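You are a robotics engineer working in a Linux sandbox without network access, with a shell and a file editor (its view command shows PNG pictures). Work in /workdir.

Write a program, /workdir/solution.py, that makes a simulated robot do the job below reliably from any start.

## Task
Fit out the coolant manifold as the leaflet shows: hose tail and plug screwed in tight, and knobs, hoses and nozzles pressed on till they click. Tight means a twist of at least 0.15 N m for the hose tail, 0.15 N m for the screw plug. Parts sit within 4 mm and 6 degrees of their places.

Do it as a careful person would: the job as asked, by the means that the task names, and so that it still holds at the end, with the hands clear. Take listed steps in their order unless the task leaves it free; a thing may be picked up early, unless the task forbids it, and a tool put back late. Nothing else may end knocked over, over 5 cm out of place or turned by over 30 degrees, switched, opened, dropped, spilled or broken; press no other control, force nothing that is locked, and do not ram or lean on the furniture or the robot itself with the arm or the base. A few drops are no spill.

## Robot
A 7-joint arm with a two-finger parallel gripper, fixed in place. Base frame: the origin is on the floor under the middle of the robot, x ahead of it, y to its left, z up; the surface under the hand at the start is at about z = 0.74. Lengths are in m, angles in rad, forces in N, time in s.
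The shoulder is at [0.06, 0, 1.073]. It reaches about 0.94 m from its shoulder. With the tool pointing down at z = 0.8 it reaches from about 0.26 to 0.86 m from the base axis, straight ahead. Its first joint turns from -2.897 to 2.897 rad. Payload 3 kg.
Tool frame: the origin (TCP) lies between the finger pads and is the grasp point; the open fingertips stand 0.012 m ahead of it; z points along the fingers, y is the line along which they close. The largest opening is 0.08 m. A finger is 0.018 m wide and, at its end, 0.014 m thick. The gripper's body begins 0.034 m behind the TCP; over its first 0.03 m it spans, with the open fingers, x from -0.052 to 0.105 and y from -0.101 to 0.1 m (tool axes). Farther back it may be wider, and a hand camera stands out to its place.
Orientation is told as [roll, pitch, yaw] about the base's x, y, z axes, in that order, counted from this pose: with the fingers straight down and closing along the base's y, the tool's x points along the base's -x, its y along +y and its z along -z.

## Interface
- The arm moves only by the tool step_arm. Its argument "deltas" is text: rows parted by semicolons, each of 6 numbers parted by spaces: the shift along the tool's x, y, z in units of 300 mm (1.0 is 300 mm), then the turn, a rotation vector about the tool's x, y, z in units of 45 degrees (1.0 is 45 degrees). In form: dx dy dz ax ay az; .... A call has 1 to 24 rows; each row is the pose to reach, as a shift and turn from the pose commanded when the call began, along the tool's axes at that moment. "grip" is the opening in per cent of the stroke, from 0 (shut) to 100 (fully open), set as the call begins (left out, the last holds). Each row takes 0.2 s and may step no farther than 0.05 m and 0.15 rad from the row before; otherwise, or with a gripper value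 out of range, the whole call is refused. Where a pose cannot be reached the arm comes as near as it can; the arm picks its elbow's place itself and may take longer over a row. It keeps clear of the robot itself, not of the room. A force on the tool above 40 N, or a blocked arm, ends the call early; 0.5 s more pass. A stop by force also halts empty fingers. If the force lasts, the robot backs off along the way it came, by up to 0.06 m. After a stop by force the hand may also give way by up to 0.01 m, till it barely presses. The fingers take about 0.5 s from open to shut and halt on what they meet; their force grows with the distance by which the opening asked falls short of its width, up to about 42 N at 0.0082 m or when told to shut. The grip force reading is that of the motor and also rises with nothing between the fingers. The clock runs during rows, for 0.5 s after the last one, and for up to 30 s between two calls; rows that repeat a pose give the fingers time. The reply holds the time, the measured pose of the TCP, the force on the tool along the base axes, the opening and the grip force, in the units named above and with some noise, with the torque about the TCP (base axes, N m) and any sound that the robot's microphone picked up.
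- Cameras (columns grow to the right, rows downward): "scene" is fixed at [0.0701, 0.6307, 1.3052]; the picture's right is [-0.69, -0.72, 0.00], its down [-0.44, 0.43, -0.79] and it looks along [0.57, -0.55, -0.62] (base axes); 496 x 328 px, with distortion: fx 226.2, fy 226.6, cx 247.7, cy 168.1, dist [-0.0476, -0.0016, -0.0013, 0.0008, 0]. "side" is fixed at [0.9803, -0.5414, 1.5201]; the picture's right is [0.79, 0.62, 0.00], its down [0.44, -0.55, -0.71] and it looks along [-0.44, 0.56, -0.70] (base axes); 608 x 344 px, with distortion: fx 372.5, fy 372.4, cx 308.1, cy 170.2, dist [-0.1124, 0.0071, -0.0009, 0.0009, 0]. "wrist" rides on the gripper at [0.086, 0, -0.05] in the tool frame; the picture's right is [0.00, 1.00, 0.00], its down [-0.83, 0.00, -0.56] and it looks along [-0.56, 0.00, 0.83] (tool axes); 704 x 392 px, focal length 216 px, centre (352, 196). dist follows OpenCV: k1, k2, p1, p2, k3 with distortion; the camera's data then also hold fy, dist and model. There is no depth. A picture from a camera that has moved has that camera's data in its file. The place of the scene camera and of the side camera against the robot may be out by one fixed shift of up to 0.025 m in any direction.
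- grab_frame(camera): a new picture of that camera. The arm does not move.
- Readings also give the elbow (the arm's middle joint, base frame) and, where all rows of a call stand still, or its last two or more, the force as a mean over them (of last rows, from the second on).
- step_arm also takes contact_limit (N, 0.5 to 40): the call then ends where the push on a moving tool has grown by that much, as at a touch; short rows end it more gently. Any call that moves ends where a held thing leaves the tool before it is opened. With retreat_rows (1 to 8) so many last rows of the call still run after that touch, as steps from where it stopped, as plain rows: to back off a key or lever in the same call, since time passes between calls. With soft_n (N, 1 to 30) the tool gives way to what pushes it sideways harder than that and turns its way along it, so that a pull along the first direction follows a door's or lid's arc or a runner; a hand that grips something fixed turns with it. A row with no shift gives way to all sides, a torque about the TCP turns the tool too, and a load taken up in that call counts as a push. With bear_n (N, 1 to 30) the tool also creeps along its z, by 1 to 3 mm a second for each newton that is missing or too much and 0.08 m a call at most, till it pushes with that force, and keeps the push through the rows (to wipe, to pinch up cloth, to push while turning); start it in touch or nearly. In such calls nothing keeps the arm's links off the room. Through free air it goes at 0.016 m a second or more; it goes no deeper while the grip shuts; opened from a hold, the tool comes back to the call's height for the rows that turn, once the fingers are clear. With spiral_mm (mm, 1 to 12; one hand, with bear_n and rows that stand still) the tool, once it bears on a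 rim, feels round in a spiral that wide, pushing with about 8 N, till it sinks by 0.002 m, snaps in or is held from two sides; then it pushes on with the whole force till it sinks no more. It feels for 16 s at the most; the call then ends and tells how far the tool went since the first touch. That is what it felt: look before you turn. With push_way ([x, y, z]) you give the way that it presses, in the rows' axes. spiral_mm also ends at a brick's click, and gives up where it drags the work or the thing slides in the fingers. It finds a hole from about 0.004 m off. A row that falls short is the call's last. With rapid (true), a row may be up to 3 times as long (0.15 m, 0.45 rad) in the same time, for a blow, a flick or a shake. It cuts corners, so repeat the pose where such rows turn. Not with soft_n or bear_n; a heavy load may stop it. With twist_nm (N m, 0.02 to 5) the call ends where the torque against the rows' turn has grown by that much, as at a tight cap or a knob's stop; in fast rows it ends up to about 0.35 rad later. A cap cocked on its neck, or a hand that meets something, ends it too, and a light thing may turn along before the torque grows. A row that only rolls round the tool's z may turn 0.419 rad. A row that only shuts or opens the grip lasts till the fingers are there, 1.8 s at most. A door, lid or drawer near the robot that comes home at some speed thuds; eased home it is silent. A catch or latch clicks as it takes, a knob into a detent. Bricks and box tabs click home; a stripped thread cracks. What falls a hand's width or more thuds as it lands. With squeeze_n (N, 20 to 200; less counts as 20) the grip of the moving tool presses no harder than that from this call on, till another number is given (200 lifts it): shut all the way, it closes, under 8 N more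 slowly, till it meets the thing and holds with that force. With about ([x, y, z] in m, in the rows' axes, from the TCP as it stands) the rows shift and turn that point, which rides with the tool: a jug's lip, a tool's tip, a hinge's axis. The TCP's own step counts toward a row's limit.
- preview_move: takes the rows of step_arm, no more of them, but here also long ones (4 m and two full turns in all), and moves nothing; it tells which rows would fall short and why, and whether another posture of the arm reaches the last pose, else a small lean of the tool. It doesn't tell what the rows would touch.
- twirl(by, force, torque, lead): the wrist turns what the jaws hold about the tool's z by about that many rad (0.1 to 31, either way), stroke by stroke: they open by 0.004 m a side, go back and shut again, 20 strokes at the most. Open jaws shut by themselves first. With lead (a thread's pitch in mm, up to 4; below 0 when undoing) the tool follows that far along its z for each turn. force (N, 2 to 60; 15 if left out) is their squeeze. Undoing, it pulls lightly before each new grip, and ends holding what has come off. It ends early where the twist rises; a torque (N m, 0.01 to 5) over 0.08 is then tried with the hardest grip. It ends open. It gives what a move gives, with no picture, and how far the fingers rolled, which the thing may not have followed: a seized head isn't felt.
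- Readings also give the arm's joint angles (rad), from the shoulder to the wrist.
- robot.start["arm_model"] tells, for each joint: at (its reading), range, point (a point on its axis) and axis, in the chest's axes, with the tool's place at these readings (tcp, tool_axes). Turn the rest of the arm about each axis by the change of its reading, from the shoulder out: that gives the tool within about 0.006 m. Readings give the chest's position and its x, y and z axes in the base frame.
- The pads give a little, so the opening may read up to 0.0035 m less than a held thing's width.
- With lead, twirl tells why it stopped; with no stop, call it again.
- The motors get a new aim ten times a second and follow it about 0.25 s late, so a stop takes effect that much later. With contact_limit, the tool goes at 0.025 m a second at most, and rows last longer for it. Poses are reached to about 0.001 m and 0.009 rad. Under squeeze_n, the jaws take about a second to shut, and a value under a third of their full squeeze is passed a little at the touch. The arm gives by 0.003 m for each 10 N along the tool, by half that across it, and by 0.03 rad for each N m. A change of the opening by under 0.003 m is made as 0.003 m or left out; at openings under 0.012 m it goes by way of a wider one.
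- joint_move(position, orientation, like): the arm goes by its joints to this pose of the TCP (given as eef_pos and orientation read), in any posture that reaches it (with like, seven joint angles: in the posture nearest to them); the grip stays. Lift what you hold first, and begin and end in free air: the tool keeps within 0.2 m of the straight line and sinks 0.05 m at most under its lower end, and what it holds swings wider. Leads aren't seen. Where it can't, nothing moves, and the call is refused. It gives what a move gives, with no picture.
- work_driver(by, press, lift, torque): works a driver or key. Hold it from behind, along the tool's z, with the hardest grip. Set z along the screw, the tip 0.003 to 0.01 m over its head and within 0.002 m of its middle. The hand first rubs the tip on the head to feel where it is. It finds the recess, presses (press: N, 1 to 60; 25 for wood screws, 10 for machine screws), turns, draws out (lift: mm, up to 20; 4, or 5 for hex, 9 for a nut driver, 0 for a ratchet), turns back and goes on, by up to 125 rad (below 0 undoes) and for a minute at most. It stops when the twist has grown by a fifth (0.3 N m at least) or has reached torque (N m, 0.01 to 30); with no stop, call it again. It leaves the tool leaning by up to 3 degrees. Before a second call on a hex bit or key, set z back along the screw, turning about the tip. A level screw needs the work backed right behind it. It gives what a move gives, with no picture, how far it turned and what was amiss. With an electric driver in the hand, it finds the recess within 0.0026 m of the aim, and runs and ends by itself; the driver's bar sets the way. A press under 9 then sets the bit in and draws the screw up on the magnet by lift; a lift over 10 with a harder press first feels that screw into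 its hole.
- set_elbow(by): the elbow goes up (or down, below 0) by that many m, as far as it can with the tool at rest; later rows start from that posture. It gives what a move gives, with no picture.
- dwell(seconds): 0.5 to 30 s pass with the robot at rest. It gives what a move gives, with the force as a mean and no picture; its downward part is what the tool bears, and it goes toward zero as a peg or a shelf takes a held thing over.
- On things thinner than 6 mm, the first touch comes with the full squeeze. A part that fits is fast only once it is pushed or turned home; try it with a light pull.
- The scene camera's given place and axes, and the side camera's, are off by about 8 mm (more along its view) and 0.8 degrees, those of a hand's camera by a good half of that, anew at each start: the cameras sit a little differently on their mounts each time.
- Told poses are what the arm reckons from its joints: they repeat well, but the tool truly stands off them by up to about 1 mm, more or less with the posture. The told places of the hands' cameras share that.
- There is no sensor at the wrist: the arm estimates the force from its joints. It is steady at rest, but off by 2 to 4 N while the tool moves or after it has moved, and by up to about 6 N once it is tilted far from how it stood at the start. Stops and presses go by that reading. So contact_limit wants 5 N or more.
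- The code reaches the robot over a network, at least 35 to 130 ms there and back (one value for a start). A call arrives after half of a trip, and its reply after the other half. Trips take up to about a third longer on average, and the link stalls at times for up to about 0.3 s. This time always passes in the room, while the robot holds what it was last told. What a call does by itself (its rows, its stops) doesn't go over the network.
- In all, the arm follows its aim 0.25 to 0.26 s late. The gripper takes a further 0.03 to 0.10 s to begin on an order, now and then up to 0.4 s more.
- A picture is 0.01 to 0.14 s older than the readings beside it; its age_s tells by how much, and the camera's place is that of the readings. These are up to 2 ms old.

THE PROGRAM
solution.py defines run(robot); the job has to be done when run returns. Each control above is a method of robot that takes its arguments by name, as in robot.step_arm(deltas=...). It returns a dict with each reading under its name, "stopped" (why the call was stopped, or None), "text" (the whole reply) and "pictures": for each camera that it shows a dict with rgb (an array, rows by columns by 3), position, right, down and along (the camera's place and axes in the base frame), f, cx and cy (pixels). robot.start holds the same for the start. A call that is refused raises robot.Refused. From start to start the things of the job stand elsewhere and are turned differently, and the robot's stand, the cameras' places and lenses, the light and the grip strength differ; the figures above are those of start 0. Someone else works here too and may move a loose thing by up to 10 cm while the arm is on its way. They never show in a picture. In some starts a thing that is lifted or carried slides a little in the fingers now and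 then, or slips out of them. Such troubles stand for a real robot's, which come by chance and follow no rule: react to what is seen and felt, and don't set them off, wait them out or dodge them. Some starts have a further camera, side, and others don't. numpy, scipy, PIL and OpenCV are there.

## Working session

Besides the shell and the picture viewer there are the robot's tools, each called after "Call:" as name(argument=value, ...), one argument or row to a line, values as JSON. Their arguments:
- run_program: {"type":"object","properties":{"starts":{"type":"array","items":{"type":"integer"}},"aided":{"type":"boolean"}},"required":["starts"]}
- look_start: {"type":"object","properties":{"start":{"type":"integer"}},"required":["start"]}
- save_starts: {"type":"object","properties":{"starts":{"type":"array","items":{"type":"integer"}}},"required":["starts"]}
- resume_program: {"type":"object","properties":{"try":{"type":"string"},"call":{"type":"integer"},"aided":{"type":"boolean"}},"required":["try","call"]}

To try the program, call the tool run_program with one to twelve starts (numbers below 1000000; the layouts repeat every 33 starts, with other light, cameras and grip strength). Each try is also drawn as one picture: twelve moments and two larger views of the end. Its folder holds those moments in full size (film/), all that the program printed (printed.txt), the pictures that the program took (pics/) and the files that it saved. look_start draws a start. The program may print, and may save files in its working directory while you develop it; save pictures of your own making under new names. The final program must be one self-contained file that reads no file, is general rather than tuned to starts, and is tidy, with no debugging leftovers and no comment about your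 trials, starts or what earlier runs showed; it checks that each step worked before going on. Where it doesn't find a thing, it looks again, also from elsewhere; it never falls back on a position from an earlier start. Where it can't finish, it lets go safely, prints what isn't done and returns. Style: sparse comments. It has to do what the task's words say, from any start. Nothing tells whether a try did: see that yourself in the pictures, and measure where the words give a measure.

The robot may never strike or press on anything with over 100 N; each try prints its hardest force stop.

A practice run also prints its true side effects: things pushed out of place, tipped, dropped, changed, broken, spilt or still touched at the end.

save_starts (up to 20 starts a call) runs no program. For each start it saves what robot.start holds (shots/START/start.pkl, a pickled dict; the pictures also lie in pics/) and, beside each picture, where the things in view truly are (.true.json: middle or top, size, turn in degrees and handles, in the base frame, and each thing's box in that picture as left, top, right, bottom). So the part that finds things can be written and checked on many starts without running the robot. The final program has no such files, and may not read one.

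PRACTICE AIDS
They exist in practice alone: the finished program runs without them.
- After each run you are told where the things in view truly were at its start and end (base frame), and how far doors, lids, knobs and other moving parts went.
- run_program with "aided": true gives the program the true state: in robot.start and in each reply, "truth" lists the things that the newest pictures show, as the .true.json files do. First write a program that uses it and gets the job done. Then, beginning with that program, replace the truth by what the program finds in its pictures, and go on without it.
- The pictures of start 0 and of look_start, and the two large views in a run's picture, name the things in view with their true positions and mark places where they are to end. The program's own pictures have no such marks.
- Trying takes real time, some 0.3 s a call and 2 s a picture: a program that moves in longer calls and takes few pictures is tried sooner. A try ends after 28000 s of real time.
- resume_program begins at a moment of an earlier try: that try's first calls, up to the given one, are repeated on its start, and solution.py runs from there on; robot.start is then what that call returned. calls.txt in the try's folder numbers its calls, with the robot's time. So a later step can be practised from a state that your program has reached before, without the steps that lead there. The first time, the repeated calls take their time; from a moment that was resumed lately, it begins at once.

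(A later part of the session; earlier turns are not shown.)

View /workdir/runs/002_start1/pics/000_wrist.png

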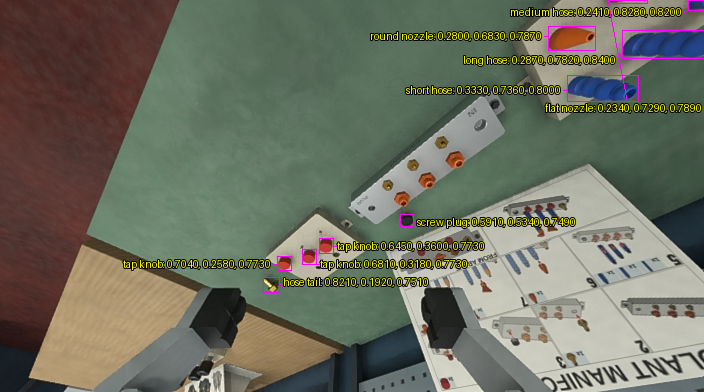

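View /workdir/runs/002_start1/pics/000_side.png

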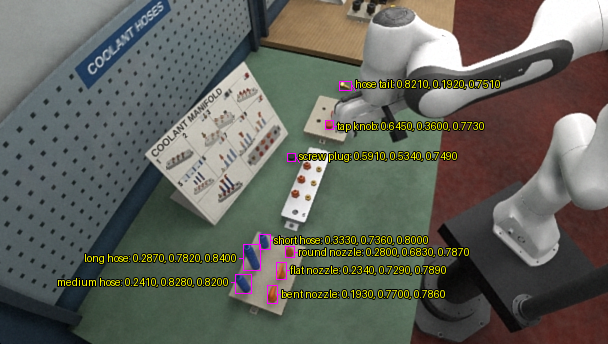

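```bash
cd /workdir; mkdir -p dev; cat > dev/summ.py <<'E'
import pickle, json, glob, numpy as np, cv2
for s in range(20):
    d=pickle.load(open(f'shots/{s}/start.pkl','rb'))
    th={}
    for f in glob.glob(f'shots/{s}/pics/*.true.json'):
        for t in json.load(open(f))['things']:
            th[(t['name'],tuple(t['centre']))]=t
    print('==',s,d['eef_pos'],d['orientation'],{c:(p['rgb'].shape[:2],p['f'], np.round(p['position'],2).tolist()) for c,p in d['pictures'].items()})
    for k in sorted(th):
        t=th[k]; print('   ',t['name'],t['centre'],t['size'],t['yaw'],t['tilt'],t['foot_top_z'], 'r=%.2f'%np.hypot(t['centre'][0]-.06,t['centre'][1]))
E
python3 dev/summ.py
```

```text
== 0 [0.4835, -0.0423, 1.0223] [0.0, -0.001, 0.002] {'scene': ((328, 496), 226.2, [0.07, 0.63, 1.31]), 'wrist': ((392, 704), 216.0, [0.4, -0.04, 1.07]), 'side': ((344, 608), 372.5, [0.98, -0.54, 1.52])}
    bent nozzle [0.631, 0.358, 0.786] [0.038, 0.024, 0.044] -90.0 0 [0.764, 0.808] r=0.67
    flat nozzle [0.631, 0.3, 0.789] [0.044, 0.024, 0.05] -90.0 0 [0.764, 0.814] r=0.65
    hose tail [0.774, -0.011, 0.751] [0.029, 0.025, 0.046] -126.0 102 [0.734, 0.768] r=0.71
    long hose [0.705, 0.3, 0.84] [0.024, 0.024, 0.152] -90.0 0 [0.764, 0.916] r=0.71
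    medium hose [0.705, 0.365, 0.82] [0.024, 0.024, 0.112] -90.0 0 [0.764, 0.876] r=0.74
    round nozzle [0.66, 0.242, 0.787] [0.024, 0.024, 0.045] -101.0 0 [0.764, 0.809] r=0.65
    screw plug [0.559, -0.414, 0.749] [0.026, 0.026, 0.018] 88.0 0 [0.74, 0.758] r=0.65
    short hose [0.705, 0.235, 0.8] [0.024, 0.024, 0.072] -90.0 0 [0.764, 0.836] r=0.69
    tap knob [0.631, -0.365, 0.773] [0.03, 0.03, 0.018] -90.0 0 [0.764, 0.782] r=0.68
    tap knob [0.655, -0.25, 0.773] [0.03, 0.03, 0.018] -91.0 0 [0.764, 0.782] r=0.65
    tap knob [0.681, -0.331, 0.773] [0.03, 0.03, 0.018] -89.0 0 [0.764, 0.782] r=0.70
== 1 [0.3794, 0.412, 1.0633] [0.002, -0.002, -0.002] {'scene': ((328, 496), 233.5, [0.41, -0.48, 1.46]), 'wrist': ((392, 704), 216.0, [0.29, 0.41, 1.11]), 'side': ((344, 608), 320.9, [-0.02, 0.78, 1.65])}
    bent nozzle [0.193, 0.77, 0.786] [0.038, 0.024, 0.044] -45.0 0 [0.764, 0.808] r=0.78
    flat nozzle [0.234, 0.729, 0.789] [0.044, 0.024, 0.05] -45.0 0 [0.764, 0.814] r=0.75
    hose tail [0.821, 0.192, 0.751] [0.029, 0.025, 0.046] -72.0 102 [0.728, 0.774] r=0.78
    long hose [0.287, 0.782, 0.84] [0.024, 0.024, 0.152] -45.0 0 [0.764, 0.916] r=0.81
    medium hose [0.241, 0.828, 0.82] [0.024, 0.024, 0.112] -45.0 0 [0.764, 0.876] r=0.85
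    round nozzle [0.28, 0.683, 0.787] [0.024, 0.024, 0.045] -45.0 0 [0.764, 0.809] r=0.72
    screw plug [0.591, 0.534, 0.749] [0.026, 0.026, 0.018] 148.0 0 [0.74, 0.758] r=0.75
    short hose [0.333, 0.736, 0.8] [0.024, 0.024, 0.072] -45.0 0 [0.764, 0.836] r=0.79
    tap knob [0.645, 0.36, 0.773] [0.03, 0.03, 0.018] -55.0 0 [0.764, 0.782] r=0.69
    tap knob [0.681, 0.318, 0.773] [0.03, 0.03, 0.018] -48.0 0 [0.764, 0.782] r=0.70
    tap knob [0.704, 0.258, 0.773] [0.03, 0.03, 0.018] -45.0 0 [0.764, 0.782] r=0.69
== 2 [0.4851, 0.273, 1.0866] [0.0, 0.0, 0.0] {'scene': ((328, 496), 270.6, [0.25, -0.49, 1.47]), 'wrist': ((392, 704), 216.0, [0.4, 0.27, 1.14]), 'side': ((344, 608), 426.1, [0.1, -0.27, 1.49])}
    bent nozzle [0.631, 0.458, 0.786] [0.038, 0.024, 0.044] -90.0 0 [0.764, 0.808] r=0.73
    flat nozzle [0.631, 0.4, 0.789] [0.044, 0.024, 0.05] -90.0 0 [0.764, 0.814] r=0.70
    hose tail [0.78, -0.142, 0.751] [0.029, 0.025, 0.046] -97.0 102 [0.734, 0.768] r=0.73
    long hose [0.705, 0.4, 0.84] [0.024, 0.024, 0.152] -90.0 0 [0.764, 0.916] r=0.76
    medium hose [0.705, 0.465, 0.82] [0.024, 0.024, 0.112] -90.0 0 [0.764, 0.876] r=0.80
    round nozzle [0.657, 0.339, 0.787] [0.024, 0.024, 0.045] -84.0 0 [0.764, 0.809] r=0.69
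    screw plug [0.573, -0.192, 0.749] [0.026, 0.026, 0.018] 149.0 0 [0.74, 0.758] r=0.55
    short hose [0.705, 0.335, 0.8] [0.024, 0.024, 0.072] -90.0 0 [0.764, 0.836] r=0.73
    tap knob [0.631, -0.265, 0.773] [0.03, 0.03, 0.018] -90.0 0 [0.764, 0.782] r=0.63
    tap knob [0.659, -0.146, 0.773] [0.03, 0.03, 0.018] -83.0 0 [0.764, 0.782] r=0.62
    tap knob [0.683, -0.24, 0.773] [0.03, 0.03, 0.018] -78.0 0 [0.764, 0.782] r=0.67
== 3 [0.357, 0.3284, 1.0633] [0.0, 0.0, 0.0] {'scene': ((328, 496), 205.1, [0.22, 0.63, 1.3]), 'wrist': ((392, 704), 216.0, [0.27, 0.33, 1.11]), 'side': ((344, 608), 326.0, [0.11, 0.82, 1.54])}
    bent nozzle [0.299, 0.664, 0.786] [0.038, 0.024, 0.044] -45.0 0 [0.764, 0.808] r=0.71
    flat nozzle [0.34, 0.623, 0.789] [0.044, 0.024, 0.05] -45.0 0 [0.764, 0.814] r=0.68
    hose tail [0.82, 0.074, 0.751] [0.029, 0.025, 0.046] -150.0 102 [0.734, 0.768] r=0.76
    long hose [0.393, 0.676, 0.84] [0.024, 0.024, 0.152] -45.0 0 [0.764, 0.916] r=0.75
    medium hose [0.347, 0.722, 0.82] [0.024, 0.024, 0.112] -45.0 0 [0.764, 0.876] r=0.78
    round nozzle [0.386, 0.577, 0.787] [0.024, 0.024, 0.045] -45.0 0 [0.764, 0.809] r=0.66
    screw plug [0.511, 0.328, 0.749] [0.026, 0.026, 0.018] 178.0 0 [0.74, 0.758] r=0.56
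    short hose [0.439, 0.63, 0.8] [0.024, 0.024, 0.072] -45.0 0 [0.764, 0.836] r=0.74
    tap knob [0.775, 0.302, 0.773] [0.03, 0.03, 0.018] -48.0 0 [0.764, 0.782] r=0.78
    tap knob [0.781, 0.207, 0.773] [0.03, 0.03, 0.018] -67.0 0 [0.764, 0.782] r=0.75
    tap knob [0.828, 0.179, 0.773] [0.03, 0.03, 0.018] -49.0 0 [0.764, 0.782] r=0.79
== 4 [0.3442, 0.3326, 1.097] [0.0, 0.0, 0.0] {'scene': ((328, 496), 250.2, [0.06, -0.47, 1.47]), 'wrist': ((392, 704), 216.0, [0.26, 0.33, 1.15]), 'side': ((344, 608), 366.8, [0.67, -0.15, 1.4])}
    bent nozzle [0.264, 0.77, 0.786] [0.038, 0.024, 0.044] -45.0 0 [0.764, 0.808] r=0.80
    flat nozzle [0.305, 0.729, 0.789] [0.044, 0.024, 0.05] -45.0 0 [0.764, 0.814] r=0.77
    hose tail [0.448, 0.459, 0.751] [0.029, 0.025, 0.046] -3.0 102 [0.734, 0.768] r=0.60
    long hose [0.358, 0.782, 0.84] [0.024, 0.024, 0.152] -45.0 0 [0.764, 0.916] r=0.84
    medium hose [0.312, 0.828, 0.82] [0.024, 0.024, 0.112] -45.0 0 [0.764, 0.876] r=0.87
    round nozzle [0.359, 0.708, 0.787] [0.024, 0.024, 0.045] -51.0 0 [0.764, 0.809] r=0.77
    screw plug [0.636, 0.534, 0.749] [0.026, 0.026, 0.018] -14.0 0 [0.74, 0.758] r=0.79
    short hose [0.404, 0.736, 0.8] [0.024, 0.024, 0.072] -45.0 0 [0.764, 0.836] r=0.81
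    tap knob [0.708, 0.349, 0.773] [0.03, 0.03, 0.018] -44.0 0 [0.764, 0.782] r=0.74
    tap knob [0.729, 0.304, 0.773] [0.03, 0.03, 0.018] -45.0 0 [0.764, 0.782] r=0.73
    tap knob [0.775, 0.337, 0.773] [0.03, 0.03, 0.018] -44.0 0 [0.764, 0.782] r=0.79
== 5 [0.5442, -0.0512, 1.0907] [0.0, 0.0, 0.0] {'scene': ((328, 496), 226.2, [0.07, -0.49, 1.46]), 'wrist': ((392, 704), 216.0, [0.46, -0.05, 1.14]), 'side': ((344, 608), 434.8, [0.17, 0.46, 1.48])}
    bent nozzle [0.631, 0.358, 0.786] [0.038, 0.024, 0.044] -90.0 0 [0.764, 0.808] r=0.67
    flat nozzle [0.631, 0.3, 0.789] [0.044, 0.024, 0.05] -90.0 0 [0.764, 0.814] r=0.65
    hose tail [0.726, -0.068, 0.751] [0.029, 0.025, 0.046] 130.0 102 [0.734, 0.768] r=0.67
    long hose [0.705, 0.3, 0.84] [0.024, 0.024, 0.152] -90.0 0 [0.764, 0.916] r=0.71
    medium hose [0.705, 0.365, 0.82] [0.024, 0.024, 0.112] -90.0 0 [0.764, 0.876] r=0.74
    round nozzle [0.65, 0.234, 0.787] [0.024, 0.024, 0.045] -91.0 0 [0.764, 0.809] r=0.63
    screw plug [0.546, -0.361, 0.749] [0.026, 0.026, 0.018] -61.0 180 [0.74, 0.758] r=0.61
    short hose [0.705, 0.235, 0.8] [0.024, 0.024, 0.072] -90.0 0 [0.764, 0.836] r=0.69
    tap knob [0.631, -0.365, 0.773] [0.03, 0.03, 0.018] -90.0 0 [0.764, 0.782] r=0.68
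    tap knob [0.689, -0.339, 0.773] [0.03, 0.03, 0.018] -78.0 0 [0.764, 0.782] r=0.71
    tap knob [0.692, -0.262, 0.773] [0.03, 0.03, 0.018] -112.0 0 [0.764, 0.782] r=0.68
== 6 [0.4011, 0.0793, 1.0855] [0.0, 0.0, 0.0] {'scene': ((328, 496), 239.1, [0.22, -0.47, 1.31]), 'wrist': ((392, 704), 216.0, [0.31, 0.08, 1.14]), 'side': ((344, 608), 360.4, [-0.1, 0.79, 1.5])}
    bent nozzle [0.263, 0.77, 0.786] [0.038, 0.024, 0.044] -45.0 0 [0.764, 0.808] r=0.80
    flat nozzle [0.304, 0.729, 0.789] [0.044, 0.024, 0.05] -45.0 0 [0.764, 0.814] r=0.77
    hose tail [0.464, 0.463, 0.751] [0.029, 0.025, 0.046] 27.0 102 [0.734, 0.768] r=0.61
    long hose [0.357, 0.782, 0.84] [0.024, 0.024, 0.152] -45.0 0 [0.764, 0.916] r=0.84
    medium hose [0.311, 0.828, 0.82] [0.024, 0.024, 0.112] -45.0 0 [0.764, 0.876] r=0.87
    round nozzle [0.35, 0.683, 0.787] [0.024, 0.024, 0.045] -45.0 0 [0.764, 0.809] r=0.74
    screw plug [0.621, 0.339, 0.749] [0.026, 0.026, 0.018] 111.0 0 [0.74, 0.758] r=0.66
    short hose [0.403, 0.736, 0.8] [0.024, 0.024, 0.072] -45.0 0 [0.764, 0.836] r=0.81
    tap knob [0.718, 0.322, 0.773] [0.03, 0.03, 0.018] -44.0 0 [0.764, 0.782] r=0.73
    tap knob [0.753, 0.371, 0.773] [0.03, 0.03, 0.018] -30.0 0 [0.764, 0.782] r=0.79
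    tap knob [0.783, 0.31, 0.773] [0.03, 0.03, 0.018] -45.0 0 [0.764, 0.782] r=0.79
== 7 [0.2568, 0.3963, 1.0553] [0.0, 0.0, 0.0] {'scene': ((328, 496), 261.1, [0.06, 0.63, 1.3]), 'wrist': ((392, 704), 216.0, [0.17, 0.4, 1.11]), 'side': ((344, 608), 361.5, [0.58, -0.21, 1.57])}
    bent nozzle [0.264, 0.699, 0.786] [0.038, 0.024, 0.044] -45.0 0 [0.764, 0.808] r=0.73
    flat nozzle [0.305, 0.658, 0.789] [0.044, 0.024, 0.05] -45.0 0 [0.764, 0.814] r=0.70
    hose tail [0.855, 0.16, 0.751] [0.029, 0.025, 0.046] 83.0 102 [0.734, 0.768] r=0.81
    long hose [0.358, 0.711, 0.84] [0.024, 0.024, 0.152] -45.0 0 [0.764, 0.916] r=0.77
    medium hose [0.312, 0.757, 0.82] [0.024, 0.024, 0.112] -45.0 0 [0.764, 0.876] r=0.80
    round nozzle [0.363, 0.634, 0.787] [0.024, 0.024, 0.045] -63.0 0 [0.764, 0.809] r=0.70
    screw plug [0.716, 0.423, 0.749] [0.026, 0.026, 0.018] 171.0 0 [0.74, 0.758] r=0.78
    short hose [0.404, 0.665, 0.8] [0.024, 0.024, 0.072] -45.0 0 [0.764, 0.836] r=0.75
    tap knob [0.698, 0.296, 0.773] [0.03, 0.03, 0.018] -48.0 0 [0.764, 0.782] r=0.70
    tap knob [0.747, 0.252, 0.773] [0.03, 0.03, 0.018] -29.0 0 [0.764, 0.782] r=0.73
    tap knob [0.786, 0.211, 0.773] [0.03, 0.03, 0.018] -54.0 0 [0.764, 0.782] r=0.76
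== 8 [0.2366, 0.3474, 1.0054] [0.0, 0.0, 0.0] {'scene': ((328, 496), 254.3, [0.06, 0.49, 1.46]), 'wrist': ((392, 704), 216.0, [0.15, 0.35, 1.06]), 'side': ((344, 608), 372.2, [-0.02, 0.55, 1.54])}
    bent nozzle [0.299, 0.664, 0.786] [0.038, 0.024, 0.044] -45.0 0 [0.764, 0.808] r=0.71
    flat nozzle [0.34, 0.623, 0.789] [0.044, 0.024, 0.05] -45.0 0 [0.764, 0.814] r=0.68
    hose tail [0.733, 0.365, 0.751] [0.029, 0.025, 0.046] 143.0 102 [0.734, 0.768] r=0.77
    long hose [0.393, 0.676, 0.84] [0.024, 0.024, 0.152] -45.0 0 [0.764, 0.916] r=0.75
    medium hose [0.347, 0.722, 0.82] [0.024, 0.024, 0.112] -45.0 0 [0.764, 0.876] r=0.78
    round nozzle [0.393, 0.605, 0.787] [0.024, 0.024, 0.045] -43.0 0 [0.764, 0.809] r=0.69
    screw plug [0.656, 0.273, 0.749] [0.026, 0.026, 0.018] 155.0 0 [0.74, 0.758] r=0.66
    short hose [0.439, 0.63, 0.8] [0.024, 0.024, 0.072] -45.0 0 [0.764, 0.836] r=0.74
    tap knob [0.769, 0.262, 0.773] [0.03, 0.03, 0.018] -58.0 0 [0.764, 0.782] r=0.76
    tap knob [0.792, 0.181, 0.773] [0.03, 0.03, 0.018] -52.0 0 [0.764, 0.782] r=0.75
    tap knob [0.815, 0.233, 0.773] [0.03, 0.03, 0.018] -31.0 0 [0.764, 0.782] r=0.79
== 9 [0.4162, 0.0039, 1.0493] [0.0, 0.004, 0.0] {'scene': ((328, 496), 205.1, [0.08, 0.65, 1.3]), 'wrist': ((392, 704), 216.0, [0.33, 0.0, 1.1]), 'side': ((344, 608), 350.9, [0.53, -0.12, 1.59])}
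    bent nozzle [0.264, 0.699, 0.786] [0.038, 0.024, 0.044] -45.0 0 [0.764, 0.808] r=0.73
    flat nozzle [0.305, 0.658, 0.789] [0.044, 0.024, 0.05] -45.0 0 [0.764, 0.814] r=0.70
    hose tail [0.513, 0.403, 0.751] [0.029, 0.025, 0.046] -151.0 102 [0.734, 0.768] r=0.61
    long hose [0.358, 0.711, 0.84] [0.024, 0.024, 0.152] -45.0 0 [0.764, 0.916] r=0.77
    medium hose [0.312, 0.757, 0.82] [0.024, 0.024, 0.112] -45.0 0 [0.764, 0.876] r=0.80
    round nozzle [0.366, 0.63, 0.787] [0.024, 0.024, 0.045] -51.0 0 [0.764, 0.809] r=0.70
    screw plug [0.675, 0.394, 0.749] [0.026, 0.026, 0.018] -54.0 0 [0.74, 0.758] r=0.73
    short hose [0.404, 0.665, 0.8] [0.024, 0.024, 0.072] -45.0 0 [0.764, 0.836] r=0.75
    tap knob [0.705, 0.289, 0.773] [0.03, 0.03, 0.018] -51.0 0 [0.764, 0.782] r=0.71
    tap knob [0.745, 0.223, 0.773] [0.03, 0.03, 0.018] -49.0 0 [0.764, 0.782] r=0.72
    tap knob [0.775, 0.188, 0.773] [0.03, 0.03, 0.018] -45.0 0 [0.764, 0.782] r=0.74
== 10 [0.4421, -0.2637, 1.0236] [0.002, 0.0, 0.0] {'scene': ((328, 496), 252.6, [0.08, 0.63, 1.31]), 'wrist': ((392, 704), 216.0, [0.35, -0.26, 1.07]), 'side': ((344, 608), 365.3, [0.47, 0.53, 1.53])}
    bent nozzle [0.631, 0.258, 0.786] [0.038, 0.024, 0.044] -90.0 0 [0.764, 0.808] r=0.63
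    flat nozzle [0.631, 0.2, 0.789] [0.044, 0.024, 0.05] -90.0 0 [0.764, 0.814] r=0.61
    hose tail [0.583, -0.162, 0.751] [0.029, 0.025, 0.046] -144.0 102 [0.734, 0.768] r=0.55
    long hose [0.705, 0.2, 0.84] [0.024, 0.024, 0.152] -90.0 0 [0.764, 0.916] r=0.68
    medium hose [0.705, 0.265, 0.82] [0.024, 0.024, 0.112] -90.0 0 [0.764, 0.876] r=0.70
    round nozzle [0.646, 0.148, 0.787] [0.024, 0.024, 0.045] -96.0 0 [0.764, 0.809] r=0.60
    screw plug [0.687, -0.282, 0.749] [0.026, 0.026, 0.018] 63.0 0 [0.74, 0.758] r=0.69
    short hose [0.705, 0.135, 0.8] [0.024, 0.024, 0.072] -90.0 0 [0.764, 0.836] r=0.66
    tap knob [0.645, -0.409, 0.773] [0.03, 0.03, 0.018] -89.0 0 [0.764, 0.782] r=0.71
    tap knob [0.647, -0.459, 0.773] [0.03, 0.03, 0.018] -86.0 0 [0.764, 0.782] r=0.75
    tap knob [0.655, -0.341, 0.773] [0.03, 0.03, 0.018] -91.0 0 [0.764, 0.782] r=0.69
== 11 [0.4003, 0.0899, 1.0862] [0.0, 0.0, 0.0] {'scene': ((328, 496), 246.5, [0.07, 0.5, 1.3]), 'wrist': ((392, 704), 216.0, [0.32, 0.09, 1.14]), 'side': ((344, 608), 334.2, [0.64, -0.11, 1.52])}
    bent nozzle [0.228, 0.734, 0.786] [0.038, 0.024, 0.044] -45.0 0 [0.764, 0.808] r=0.75
    flat nozzle [0.269, 0.693, 0.789] [0.044, 0.024, 0.05] -45.0 0 [0.764, 0.814] r=0.72
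    hose tail [0.531, 0.37, 0.751] [0.029, 0.025, 0.046] 4.0 102 [0.734, 0.768] r=0.60
    long hose [0.322, 0.746, 0.84] [0.024, 0.024, 0.152] -45.0 0 [0.764, 0.916] r=0.79
    medium hose [0.276, 0.792, 0.82] [0.024, 0.024, 0.112] -45.0 0 [0.764, 0.876] r=0.82
    round nozzle [0.325, 0.672, 0.787] [0.024, 0.024, 0.045] -53.0 0 [0.764, 0.809] r=0.72
    screw plug [0.762, 0.4, 0.749] [0.026, 0.026, 0.018] 76.0 0 [0.74, 0.758] r=0.81
    short hose [0.368, 0.7, 0.8] [0.024, 0.024, 0.072] -45.0 0 [0.764, 0.836] r=0.76
    tap knob [0.679, 0.324, 0.773] [0.03, 0.03, 0.018] -42.0 0 [0.764, 0.782] r=0.70
    tap knob [0.739, 0.223, 0.773] [0.03, 0.03, 0.018] -45.0 0 [0.764, 0.782] r=0.71
    tap knob [0.75, 0.288, 0.773] [0.03, 0.03, 0.018] -39.0 0 [0.764, 0.782] r=0.75
== 12 [0.3699, -0.1616, 1.0723] [0.002, 0.002, 0.0] {'scene': ((328, 496), 234.1, [0.41, 0.62, 1.31]), 'wrist': ((392, 704), 216.0, [0.28, -0.16, 1.12]), 'side': ((344, 608), 434.8, [0.32, -0.76, 1.78])}
    bent nozzle [0.631, 0.358, 0.786] [0.038, 0.024, 0.044] -90.0 0 [0.764, 0.808] r=0.67
    flat nozzle [0.631, 0.3, 0.789] [0.044, 0.024, 0.05] -90.0 0 [0.764, 0.814] r=0.65
    hose tail [0.776, -0.303, 0.751] [0.029, 0.025, 0.046] 24.0 102 [0.728, 0.774] r=0.78
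    long hose [0.705, 0.3, 0.84] [0.024, 0.024, 0.152] -90.0 0 [0.764, 0.916] r=0.71
    medium hose [0.705, 0.365, 0.82] [0.024, 0.024, 0.112] -90.0 0 [0.764, 0.876] r=0.74
    round nozzle [0.631, 0.235, 0.787] [0.024, 0.024, 0.045] -90.0 0 [0.764, 0.809] r=0.62
    screw plug [0.744, -0.18, 0.749] [0.026, 0.026, 0.018] -27.0 0 [0.74, 0.758] r=0.71
    short hose [0.705, 0.235, 0.8] [0.024, 0.024, 0.072] -90.0 0 [0.764, 0.836] r=0.69
    tap knob [0.639, -0.273, 0.773] [0.03, 0.03, 0.018] -86.0 0 [0.764, 0.782] r=0.64
    tap knob [0.688, -0.273, 0.773] [0.03, 0.03, 0.018] -84.0 0 [0.764, 0.782] r=0.68
    tap knob [0.7, -0.35, 0.773] [0.03, 0.03, 0.018] -100.0 0 [0.764, 0.782] r=0.73
== 13 [0.4954, -0.0035, 1.0604] [0.0, 0.0, 0.0] {'scene': ((328, 496), 205.1, [0.22, 0.5, 1.29]), 'wrist': ((392, 704), 216.0, [0.41, -0.0, 1.11]), 'side': ((344, 608), 411.5, [-0.08, 0.37, 1.62])}
    bent nozzle [0.263, 0.699, 0.786] [0.038, 0.024, 0.044] -45.0 0 [0.764, 0.808] r=0.73
    flat nozzle [0.304, 0.658, 0.789] [0.044, 0.024, 0.05] -45.0 0 [0.764, 0.814] r=0.70
    hose tail [0.88, 0.162, 0.751] [0.029, 0.025, 0.046] 108.0 102 [0.734, 0.768] r=0.84
    long hose [0.357, 0.711, 0.84] [0.024, 0.024, 0.152] -45.0 0 [0.764, 0.916] r=0.77
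    medium hose [0.311, 0.757, 0.82] [0.024, 0.024, 0.112] -45.0 0 [0.764, 0.876] r=0.80
    round nozzle [0.358, 0.634, 0.787] [0.024, 0.024, 0.045] -45.0 0 [0.764, 0.809] r=0.70
    screw plug [0.659, 0.351, 0.749] [0.026, 0.026, 0.018] -175.0 0 [0.74, 0.758] r=0.69
    short hose [0.403, 0.665, 0.8] [0.024, 0.024, 0.072] -45.0 0 [0.764, 0.836] r=0.75
    tap knob [0.692, 0.261, 0.773] [0.03, 0.03, 0.018] -42.0 0 [0.764, 0.782] r=0.68
    tap knob [0.742, 0.222, 0.773] [0.03, 0.03, 0.018] -50.0 0 [0.764, 0.782] r=0.72
    tap knob [0.775, 0.188, 0.773] [0.03, 0.03, 0.018] -45.0 0 [0.764, 0.782] r=0.74
== 14 [0.4136, 0.2145, 1.0969] [0.0, 0.0, 0.0] {'scene': ((328, 496), 240.5, [0.07, -0.63, 1.47]), 'wrist': ((392, 704), 216.0, [0.33, 0.21, 1.15]), 'side': ((344, 608), 421.5, [-0.18, 0.5, 1.42])}
    bent nozzle [0.299, 0.664, 0.786] [0.038, 0.024, 0.044] -45.0 0 [0.764, 0.808] r=0.71
    flat nozzle [0.34, 0.623, 0.789] [0.044, 0.024, 0.05] -45.0 0 [0.764, 0.814] r=0.68
    hose tail [0.872, 0.297, 0.751] [0.029, 0.025, 0.046] 31.0 102 [0.734, 0.768] r=0.86
    long hose [0.393, 0.676, 0.84] [0.024, 0.024, 0.152] -45.0 0 [0.764, 0.916] r=0.75
    medium hose [0.347, 0.722, 0.82] [0.024, 0.024, 0.112] -45.0 0 [0.764, 0.876] r=0.78
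    round nozzle [0.386, 0.577, 0.787] [0.024, 0.024, 0.045] -45.0 0 [0.764, 0.809] r=0.66
    screw plug [0.924, 0.129, 0.749] [0.026, 0.026, 0.018] 169.0 180 [0.74, 0.758] r=0.87
    short hose [0.439, 0.63, 0.8] [0.024, 0.024, 0.072] -45.0 0 [0.764, 0.836] r=0.74
    tap knob [0.745, 0.249, 0.773] [0.03, 0.03, 0.018] -60.0 0 [0.764, 0.782] r=0.73
    tap knob [0.764, 0.197, 0.773] [0.03, 0.03, 0.018] -45.0 0 [0.764, 0.782] r=0.73
    tap knob [0.834, 0.228, 0.773] [0.03, 0.03, 0.018] -31.0 0 [0.764, 0.782] r=0.81
== 15 [0.4386, 0.0406, 1.0237] [0.0, 0.0, -0.002] {'scene': ((328, 496), 248.2, [0.07, 0.5, 1.46]), 'wrist': ((392, 704), 216.0, [0.35, 0.04, 1.07]), 'side': ((344, 608), 393.8, [-0.19, 0.56, 1.45])}
    bent nozzle [0.264, 0.699, 0.786] [0.038, 0.024, 0.044] -45.0 0 [0.764, 0.808] r=0.73
    flat nozzle [0.305, 0.658, 0.789] [0.044, 0.024, 0.05] -45.0 0 [0.764, 0.814] r=0.70
    hose tail [0.851, 0.339, 0.751] [0.029, 0.025, 0.046] 134.0 102 [0.734, 0.768] r=0.86
    long hose [0.358, 0.711, 0.84] [0.024, 0.024, 0.152] -45.0 0 [0.764, 0.916] r=0.77
    medium hose [0.312, 0.757, 0.82] [0.024, 0.024, 0.112] -45.0 0 [0.764, 0.876] r=0.80
    round nozzle [0.367, 0.638, 0.787] [0.024, 0.024, 0.045] -50.0 0 [0.764, 0.809] r=0.71
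    screw plug [0.588, 0.302, 0.749] [0.026, 0.026, 0.018] -56.0 0 [0.74, 0.758] r=0.61
    short hose [0.404, 0.665, 0.8] [0.024, 0.024, 0.072] -45.0 0 [0.764, 0.836] r=0.75
    tap knob [0.757, 0.302, 0.773] [0.03, 0.03, 0.018] -27.0 0 [0.764, 0.782] r=0.76
    tap knob [0.778, 0.204, 0.773] [0.03, 0.03, 0.018] -34.0 0 [0.764, 0.782] r=0.75
    tap knob [0.807, 0.255, 0.773] [0.03, 0.03, 0.018] -43.0 0 [0.764, 0.782] r=0.79
== 16 [0.2598, 0.4767, 1.0134] [0.0, 0.0, 0.0] {'scene': ((328, 496), 231.7, [0.24, -0.62, 1.48]), 'wrist': ((392, 704), 216.0, [0.17, 0.48, 1.06]), 'side': ((344, 608), 434.8, [0.67, -0.47, 1.75])}
    bent nozzle [0.334, 0.628, 0.786] [0.038, 0.024, 0.044] -45.0 0 [0.764, 0.808] r=0.69
    flat nozzle [0.375, 0.587, 0.789] [0.044, 0.024, 0.05] -45.0 0 [0.764, 0.814] r=0.67
    hose tail [0.75, 0.361, 0.751] [0.029, 0.025, 0.046] 144.0 102 [0.734, 0.768] r=0.78
    long hose [0.428, 0.64, 0.84] [0.024, 0.024, 0.152] -45.0 0 [0.764, 0.916] r=0.74
    medium hose [0.382, 0.686, 0.82] [0.024, 0.024, 0.112] -45.0 0 [0.764, 0.876] r=0.76
    round nozzle [0.443, 0.567, 0.787] [0.024, 0.024, 0.045] -48.0 0 [0.764, 0.809] r=0.68
    screw plug [0.708, 0.114, 0.749] [0.026, 0.026, 0.018] -90.0 0 [0.74, 0.758] r=0.66
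    short hose [0.474, 0.594, 0.8] [0.024, 0.024, 0.072] -45.0 0 [0.764, 0.836] r=0.72
    tap knob [0.805, 0.256, 0.773] [0.03, 0.03, 0.018] -41.0 0 [0.764, 0.782] r=0.79
    tap knob [0.844, 0.153, 0.773] [0.03, 0.03, 0.018] -50.0 0 [0.764, 0.782] r=0.80
    tap knob [0.862, 0.207, 0.773] [0.03, 0.03, 0.018] -48.0 0 [0.764, 0.782] r=0.83
== 17 [0.4295, 0.1747, 1.0403] [0.0, 0.0, 0.0] {'scene': ((328, 496), 246.6, [0.24, -0.48, 1.3]), 'wrist': ((392, 704), 216.0, [0.34, 0.17, 1.09]), 'side': ((344, 608), 310.7, [0.4, -0.62, 1.61])}
    bent nozzle [0.631, 0.308, 0.786] [0.038, 0.024, 0.044] -90.0 0 [0.764, 0.808] r=0.65
    flat nozzle [0.631, 0.25, 0.789] [0.044, 0.024, 0.05] -90.0 0 [0.764, 0.814] r=0.62
    hose tail [0.714, -0.2, 0.751] [0.029, 0.025, 0.046] 108.0 102 [0.734, 0.768] r=0.68
    long hose [0.705, 0.25, 0.84] [0.024, 0.024, 0.152] -90.0 0 [0.764, 0.916] r=0.69
    medium hose [0.705, 0.315, 0.82] [0.024, 0.024, 0.112] -90.0 0 [0.764, 0.876] r=0.72
    round nozzle [0.66, 0.19, 0.787] [0.024, 0.024, 0.045] -103.0 0 [0.764, 0.809] r=0.63
    screw plug [0.627, -0.509, 0.749] [0.026, 0.026, 0.018] 68.0 0 [0.74, 0.758] r=0.76
    short hose [0.705, 0.185, 0.8] [0.024, 0.024, 0.072] -90.0 0 [0.764, 0.836] r=0.67
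    tap knob [0.631, -0.415, 0.773] [0.03, 0.03, 0.018] -90.0 0 [0.764, 0.782] r=0.71
    tap knob [0.654, -0.3, 0.773] [0.03, 0.03, 0.018] -66.0 0 [0.764, 0.782] r=0.67
    tap knob [0.672, -0.362, 0.773] [0.03, 0.03, 0.018] -106.0 0 [0.764, 0.782] r=0.71
== 18 [0.3767, 0.4139, 1.0449] [0.0, 0.0, 0.0] {'scene': ((328, 496), 224.9, [0.04, -0.62, 1.47]), 'wrist': ((392, 704), 216.0, [0.29, 0.41, 1.1]), 'side': ((344, 608), 321.1, [0.73, -0.17, 1.55])}
    bent nozzle [0.228, 0.734, 0.786] [0.038, 0.024, 0.044] -45.0 0 [0.764, 0.808] r=0.75
    flat nozzle [0.269, 0.693, 0.789] [0.044, 0.024, 0.05] -45.0 0 [0.764, 0.814] r=0.72
    hose tail [0.745, 0.138, 0.751] [0.029, 0.025, 0.046] 54.0 102 [0.734, 0.768] r=0.70
    leaflet [0.72, 0.563, 0.873] [0.42, 0.193, 0.265] -45.0 0 [0.74, 1.005] r=0.87
    long hose [0.322, 0.746, 0.84] [0.024, 0.024, 0.152] -45.0 0 [0.764, 0.916] r=0.79
    medium hose [0.276, 0.792, 0.82] [0.024, 0.024, 0.112] -45.0 0 [0.764, 0.876] r=0.82
    round nozzle [0.313, 0.667, 0.787] [0.024, 0.024, 0.045] -42.0 0 [0.764, 0.809] r=0.71
    screw plug [0.562, 0.299, 0.749] [0.026, 0.026, 0.018] 171.0 0 [0.74, 0.758] r=0.58
    short hose [0.368, 0.7, 0.8] [0.024, 0.024, 0.072] -45.0 0 [0.764, 0.836] r=0.76
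    tap knob [0.678, 0.283, 0.773] [0.03, 0.03, 0.018] -46.0 0 [0.764, 0.782] r=0.68
    tap knob [0.723, 0.338, 0.773] [0.03, 0.03, 0.018] -29.0 0 [0.764, 0.782] r=0.74
    tap knob [0.782, 0.277, 0.773] [0.03, 0.03, 0.018] -66.0 0 [0.764, 0.782] r=0.77
== 19 [0.4095, 0.3824, 1.0179] [-0.002, 0.0, 0.002] {'scene': ((328, 496), 223.7, [0.22, -0.62, 1.3]), 'wrist': ((392, 704), 216.0, [0.32, 0.38, 1.07]), 'side': ((344, 608), 369.3, [0.29, -0.71, 1.36])}
    bent nozzle [0.631, 0.308, 0.786] [0.038, 0.024, 0.044] -90.0 0 [0.764, 0.808] r=0.65
    flat nozzle [0.631, 0.25, 0.789] [0.044, 0.024, 0.05] -90.0 0 [0.764, 0.814] r=0.62
    hose tail [0.61, -0.215, 0.751] [0.029, 0.025, 0.046] 19.0 102 [0.728, 0.774] r=0.59
    long hose [0.705, 0.25, 0.84] [0.024, 0.024, 0.152] -90.0 0 [0.764, 0.916] r=0.69
    medium hose [0.705, 0.315, 0.82] [0.024, 0.024, 0.112] -90.0 0 [0.764, 0.876] r=0.72
    round nozzle [0.649, 0.197, 0.787] [0.024, 0.024, 0.045] -91.0 0 [0.764, 0.809] r=0.62
    screw plug [0.762, -0.374, 0.749] [0.026, 0.026, 0.018] 69.0 0 [0.74, 0.758] r=0.80
    short hose [0.705, 0.185, 0.8] [0.024, 0.024, 0.072] -90.0 0 [0.764, 0.836] r=0.67
    tap knob [0.643, -0.402, 0.773] [0.03, 0.03, 0.018] -86.0 0 [0.764, 0.782] r=0.71
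    tap knob [0.691, -0.38, 0.773] [0.03, 0.03, 0.018] -90.0 0 [0.764, 0.782] r=0.74
    tap knob [0.705, -0.316, 0.773] [0.03, 0.03, 0.018] -102.0 0 [0.764, 0.782] r=0.72
```

```bash
cd /workdir; cat > dev/mont.py <<'E'
import pickle, numpy as np, cv2, sys
def mont(ims, cols, w, h):
    rows=(len(ims)+cols-1)//cols
    M=np.zeros((rows*h,cols*w,3),np.uint8)
    for i,im in enumerate(ims):
        s=min(w/im.shape[1],h/im.shape[0])
        r=cv2.resize(im,None,fx=s,fy=s,interpolation=cv2.INTER_AREA if s<1 else cv2.INTER_CUBIC)[:h,:w]
        M[i//cols*h:i//cols*h+r.shape[0], i%cols*w:i%cols*w+r.shape[1]]=r
    return M
if __name__=='__main__':
  for cam in ['wrist','scene']:
    for part in range(2):
        ims=[]
        for s in range(part*10,part*10+10):
            d=pickle.load(open(f'shots/{s}/start.pkl','rb'))
            im=d['pictures'][cam]['rgb'][:,:,::-1].copy()
            cv2.putText(im,str(s),(5,25),0,0.9,(0,255,255),2)
            ims.append(im)
        cv2.imwrite(f'dev/m_{cam}{part}.png',mont(ims,3,640,380))
E
python3 dev/mont.py
```

```text
(no output)
```

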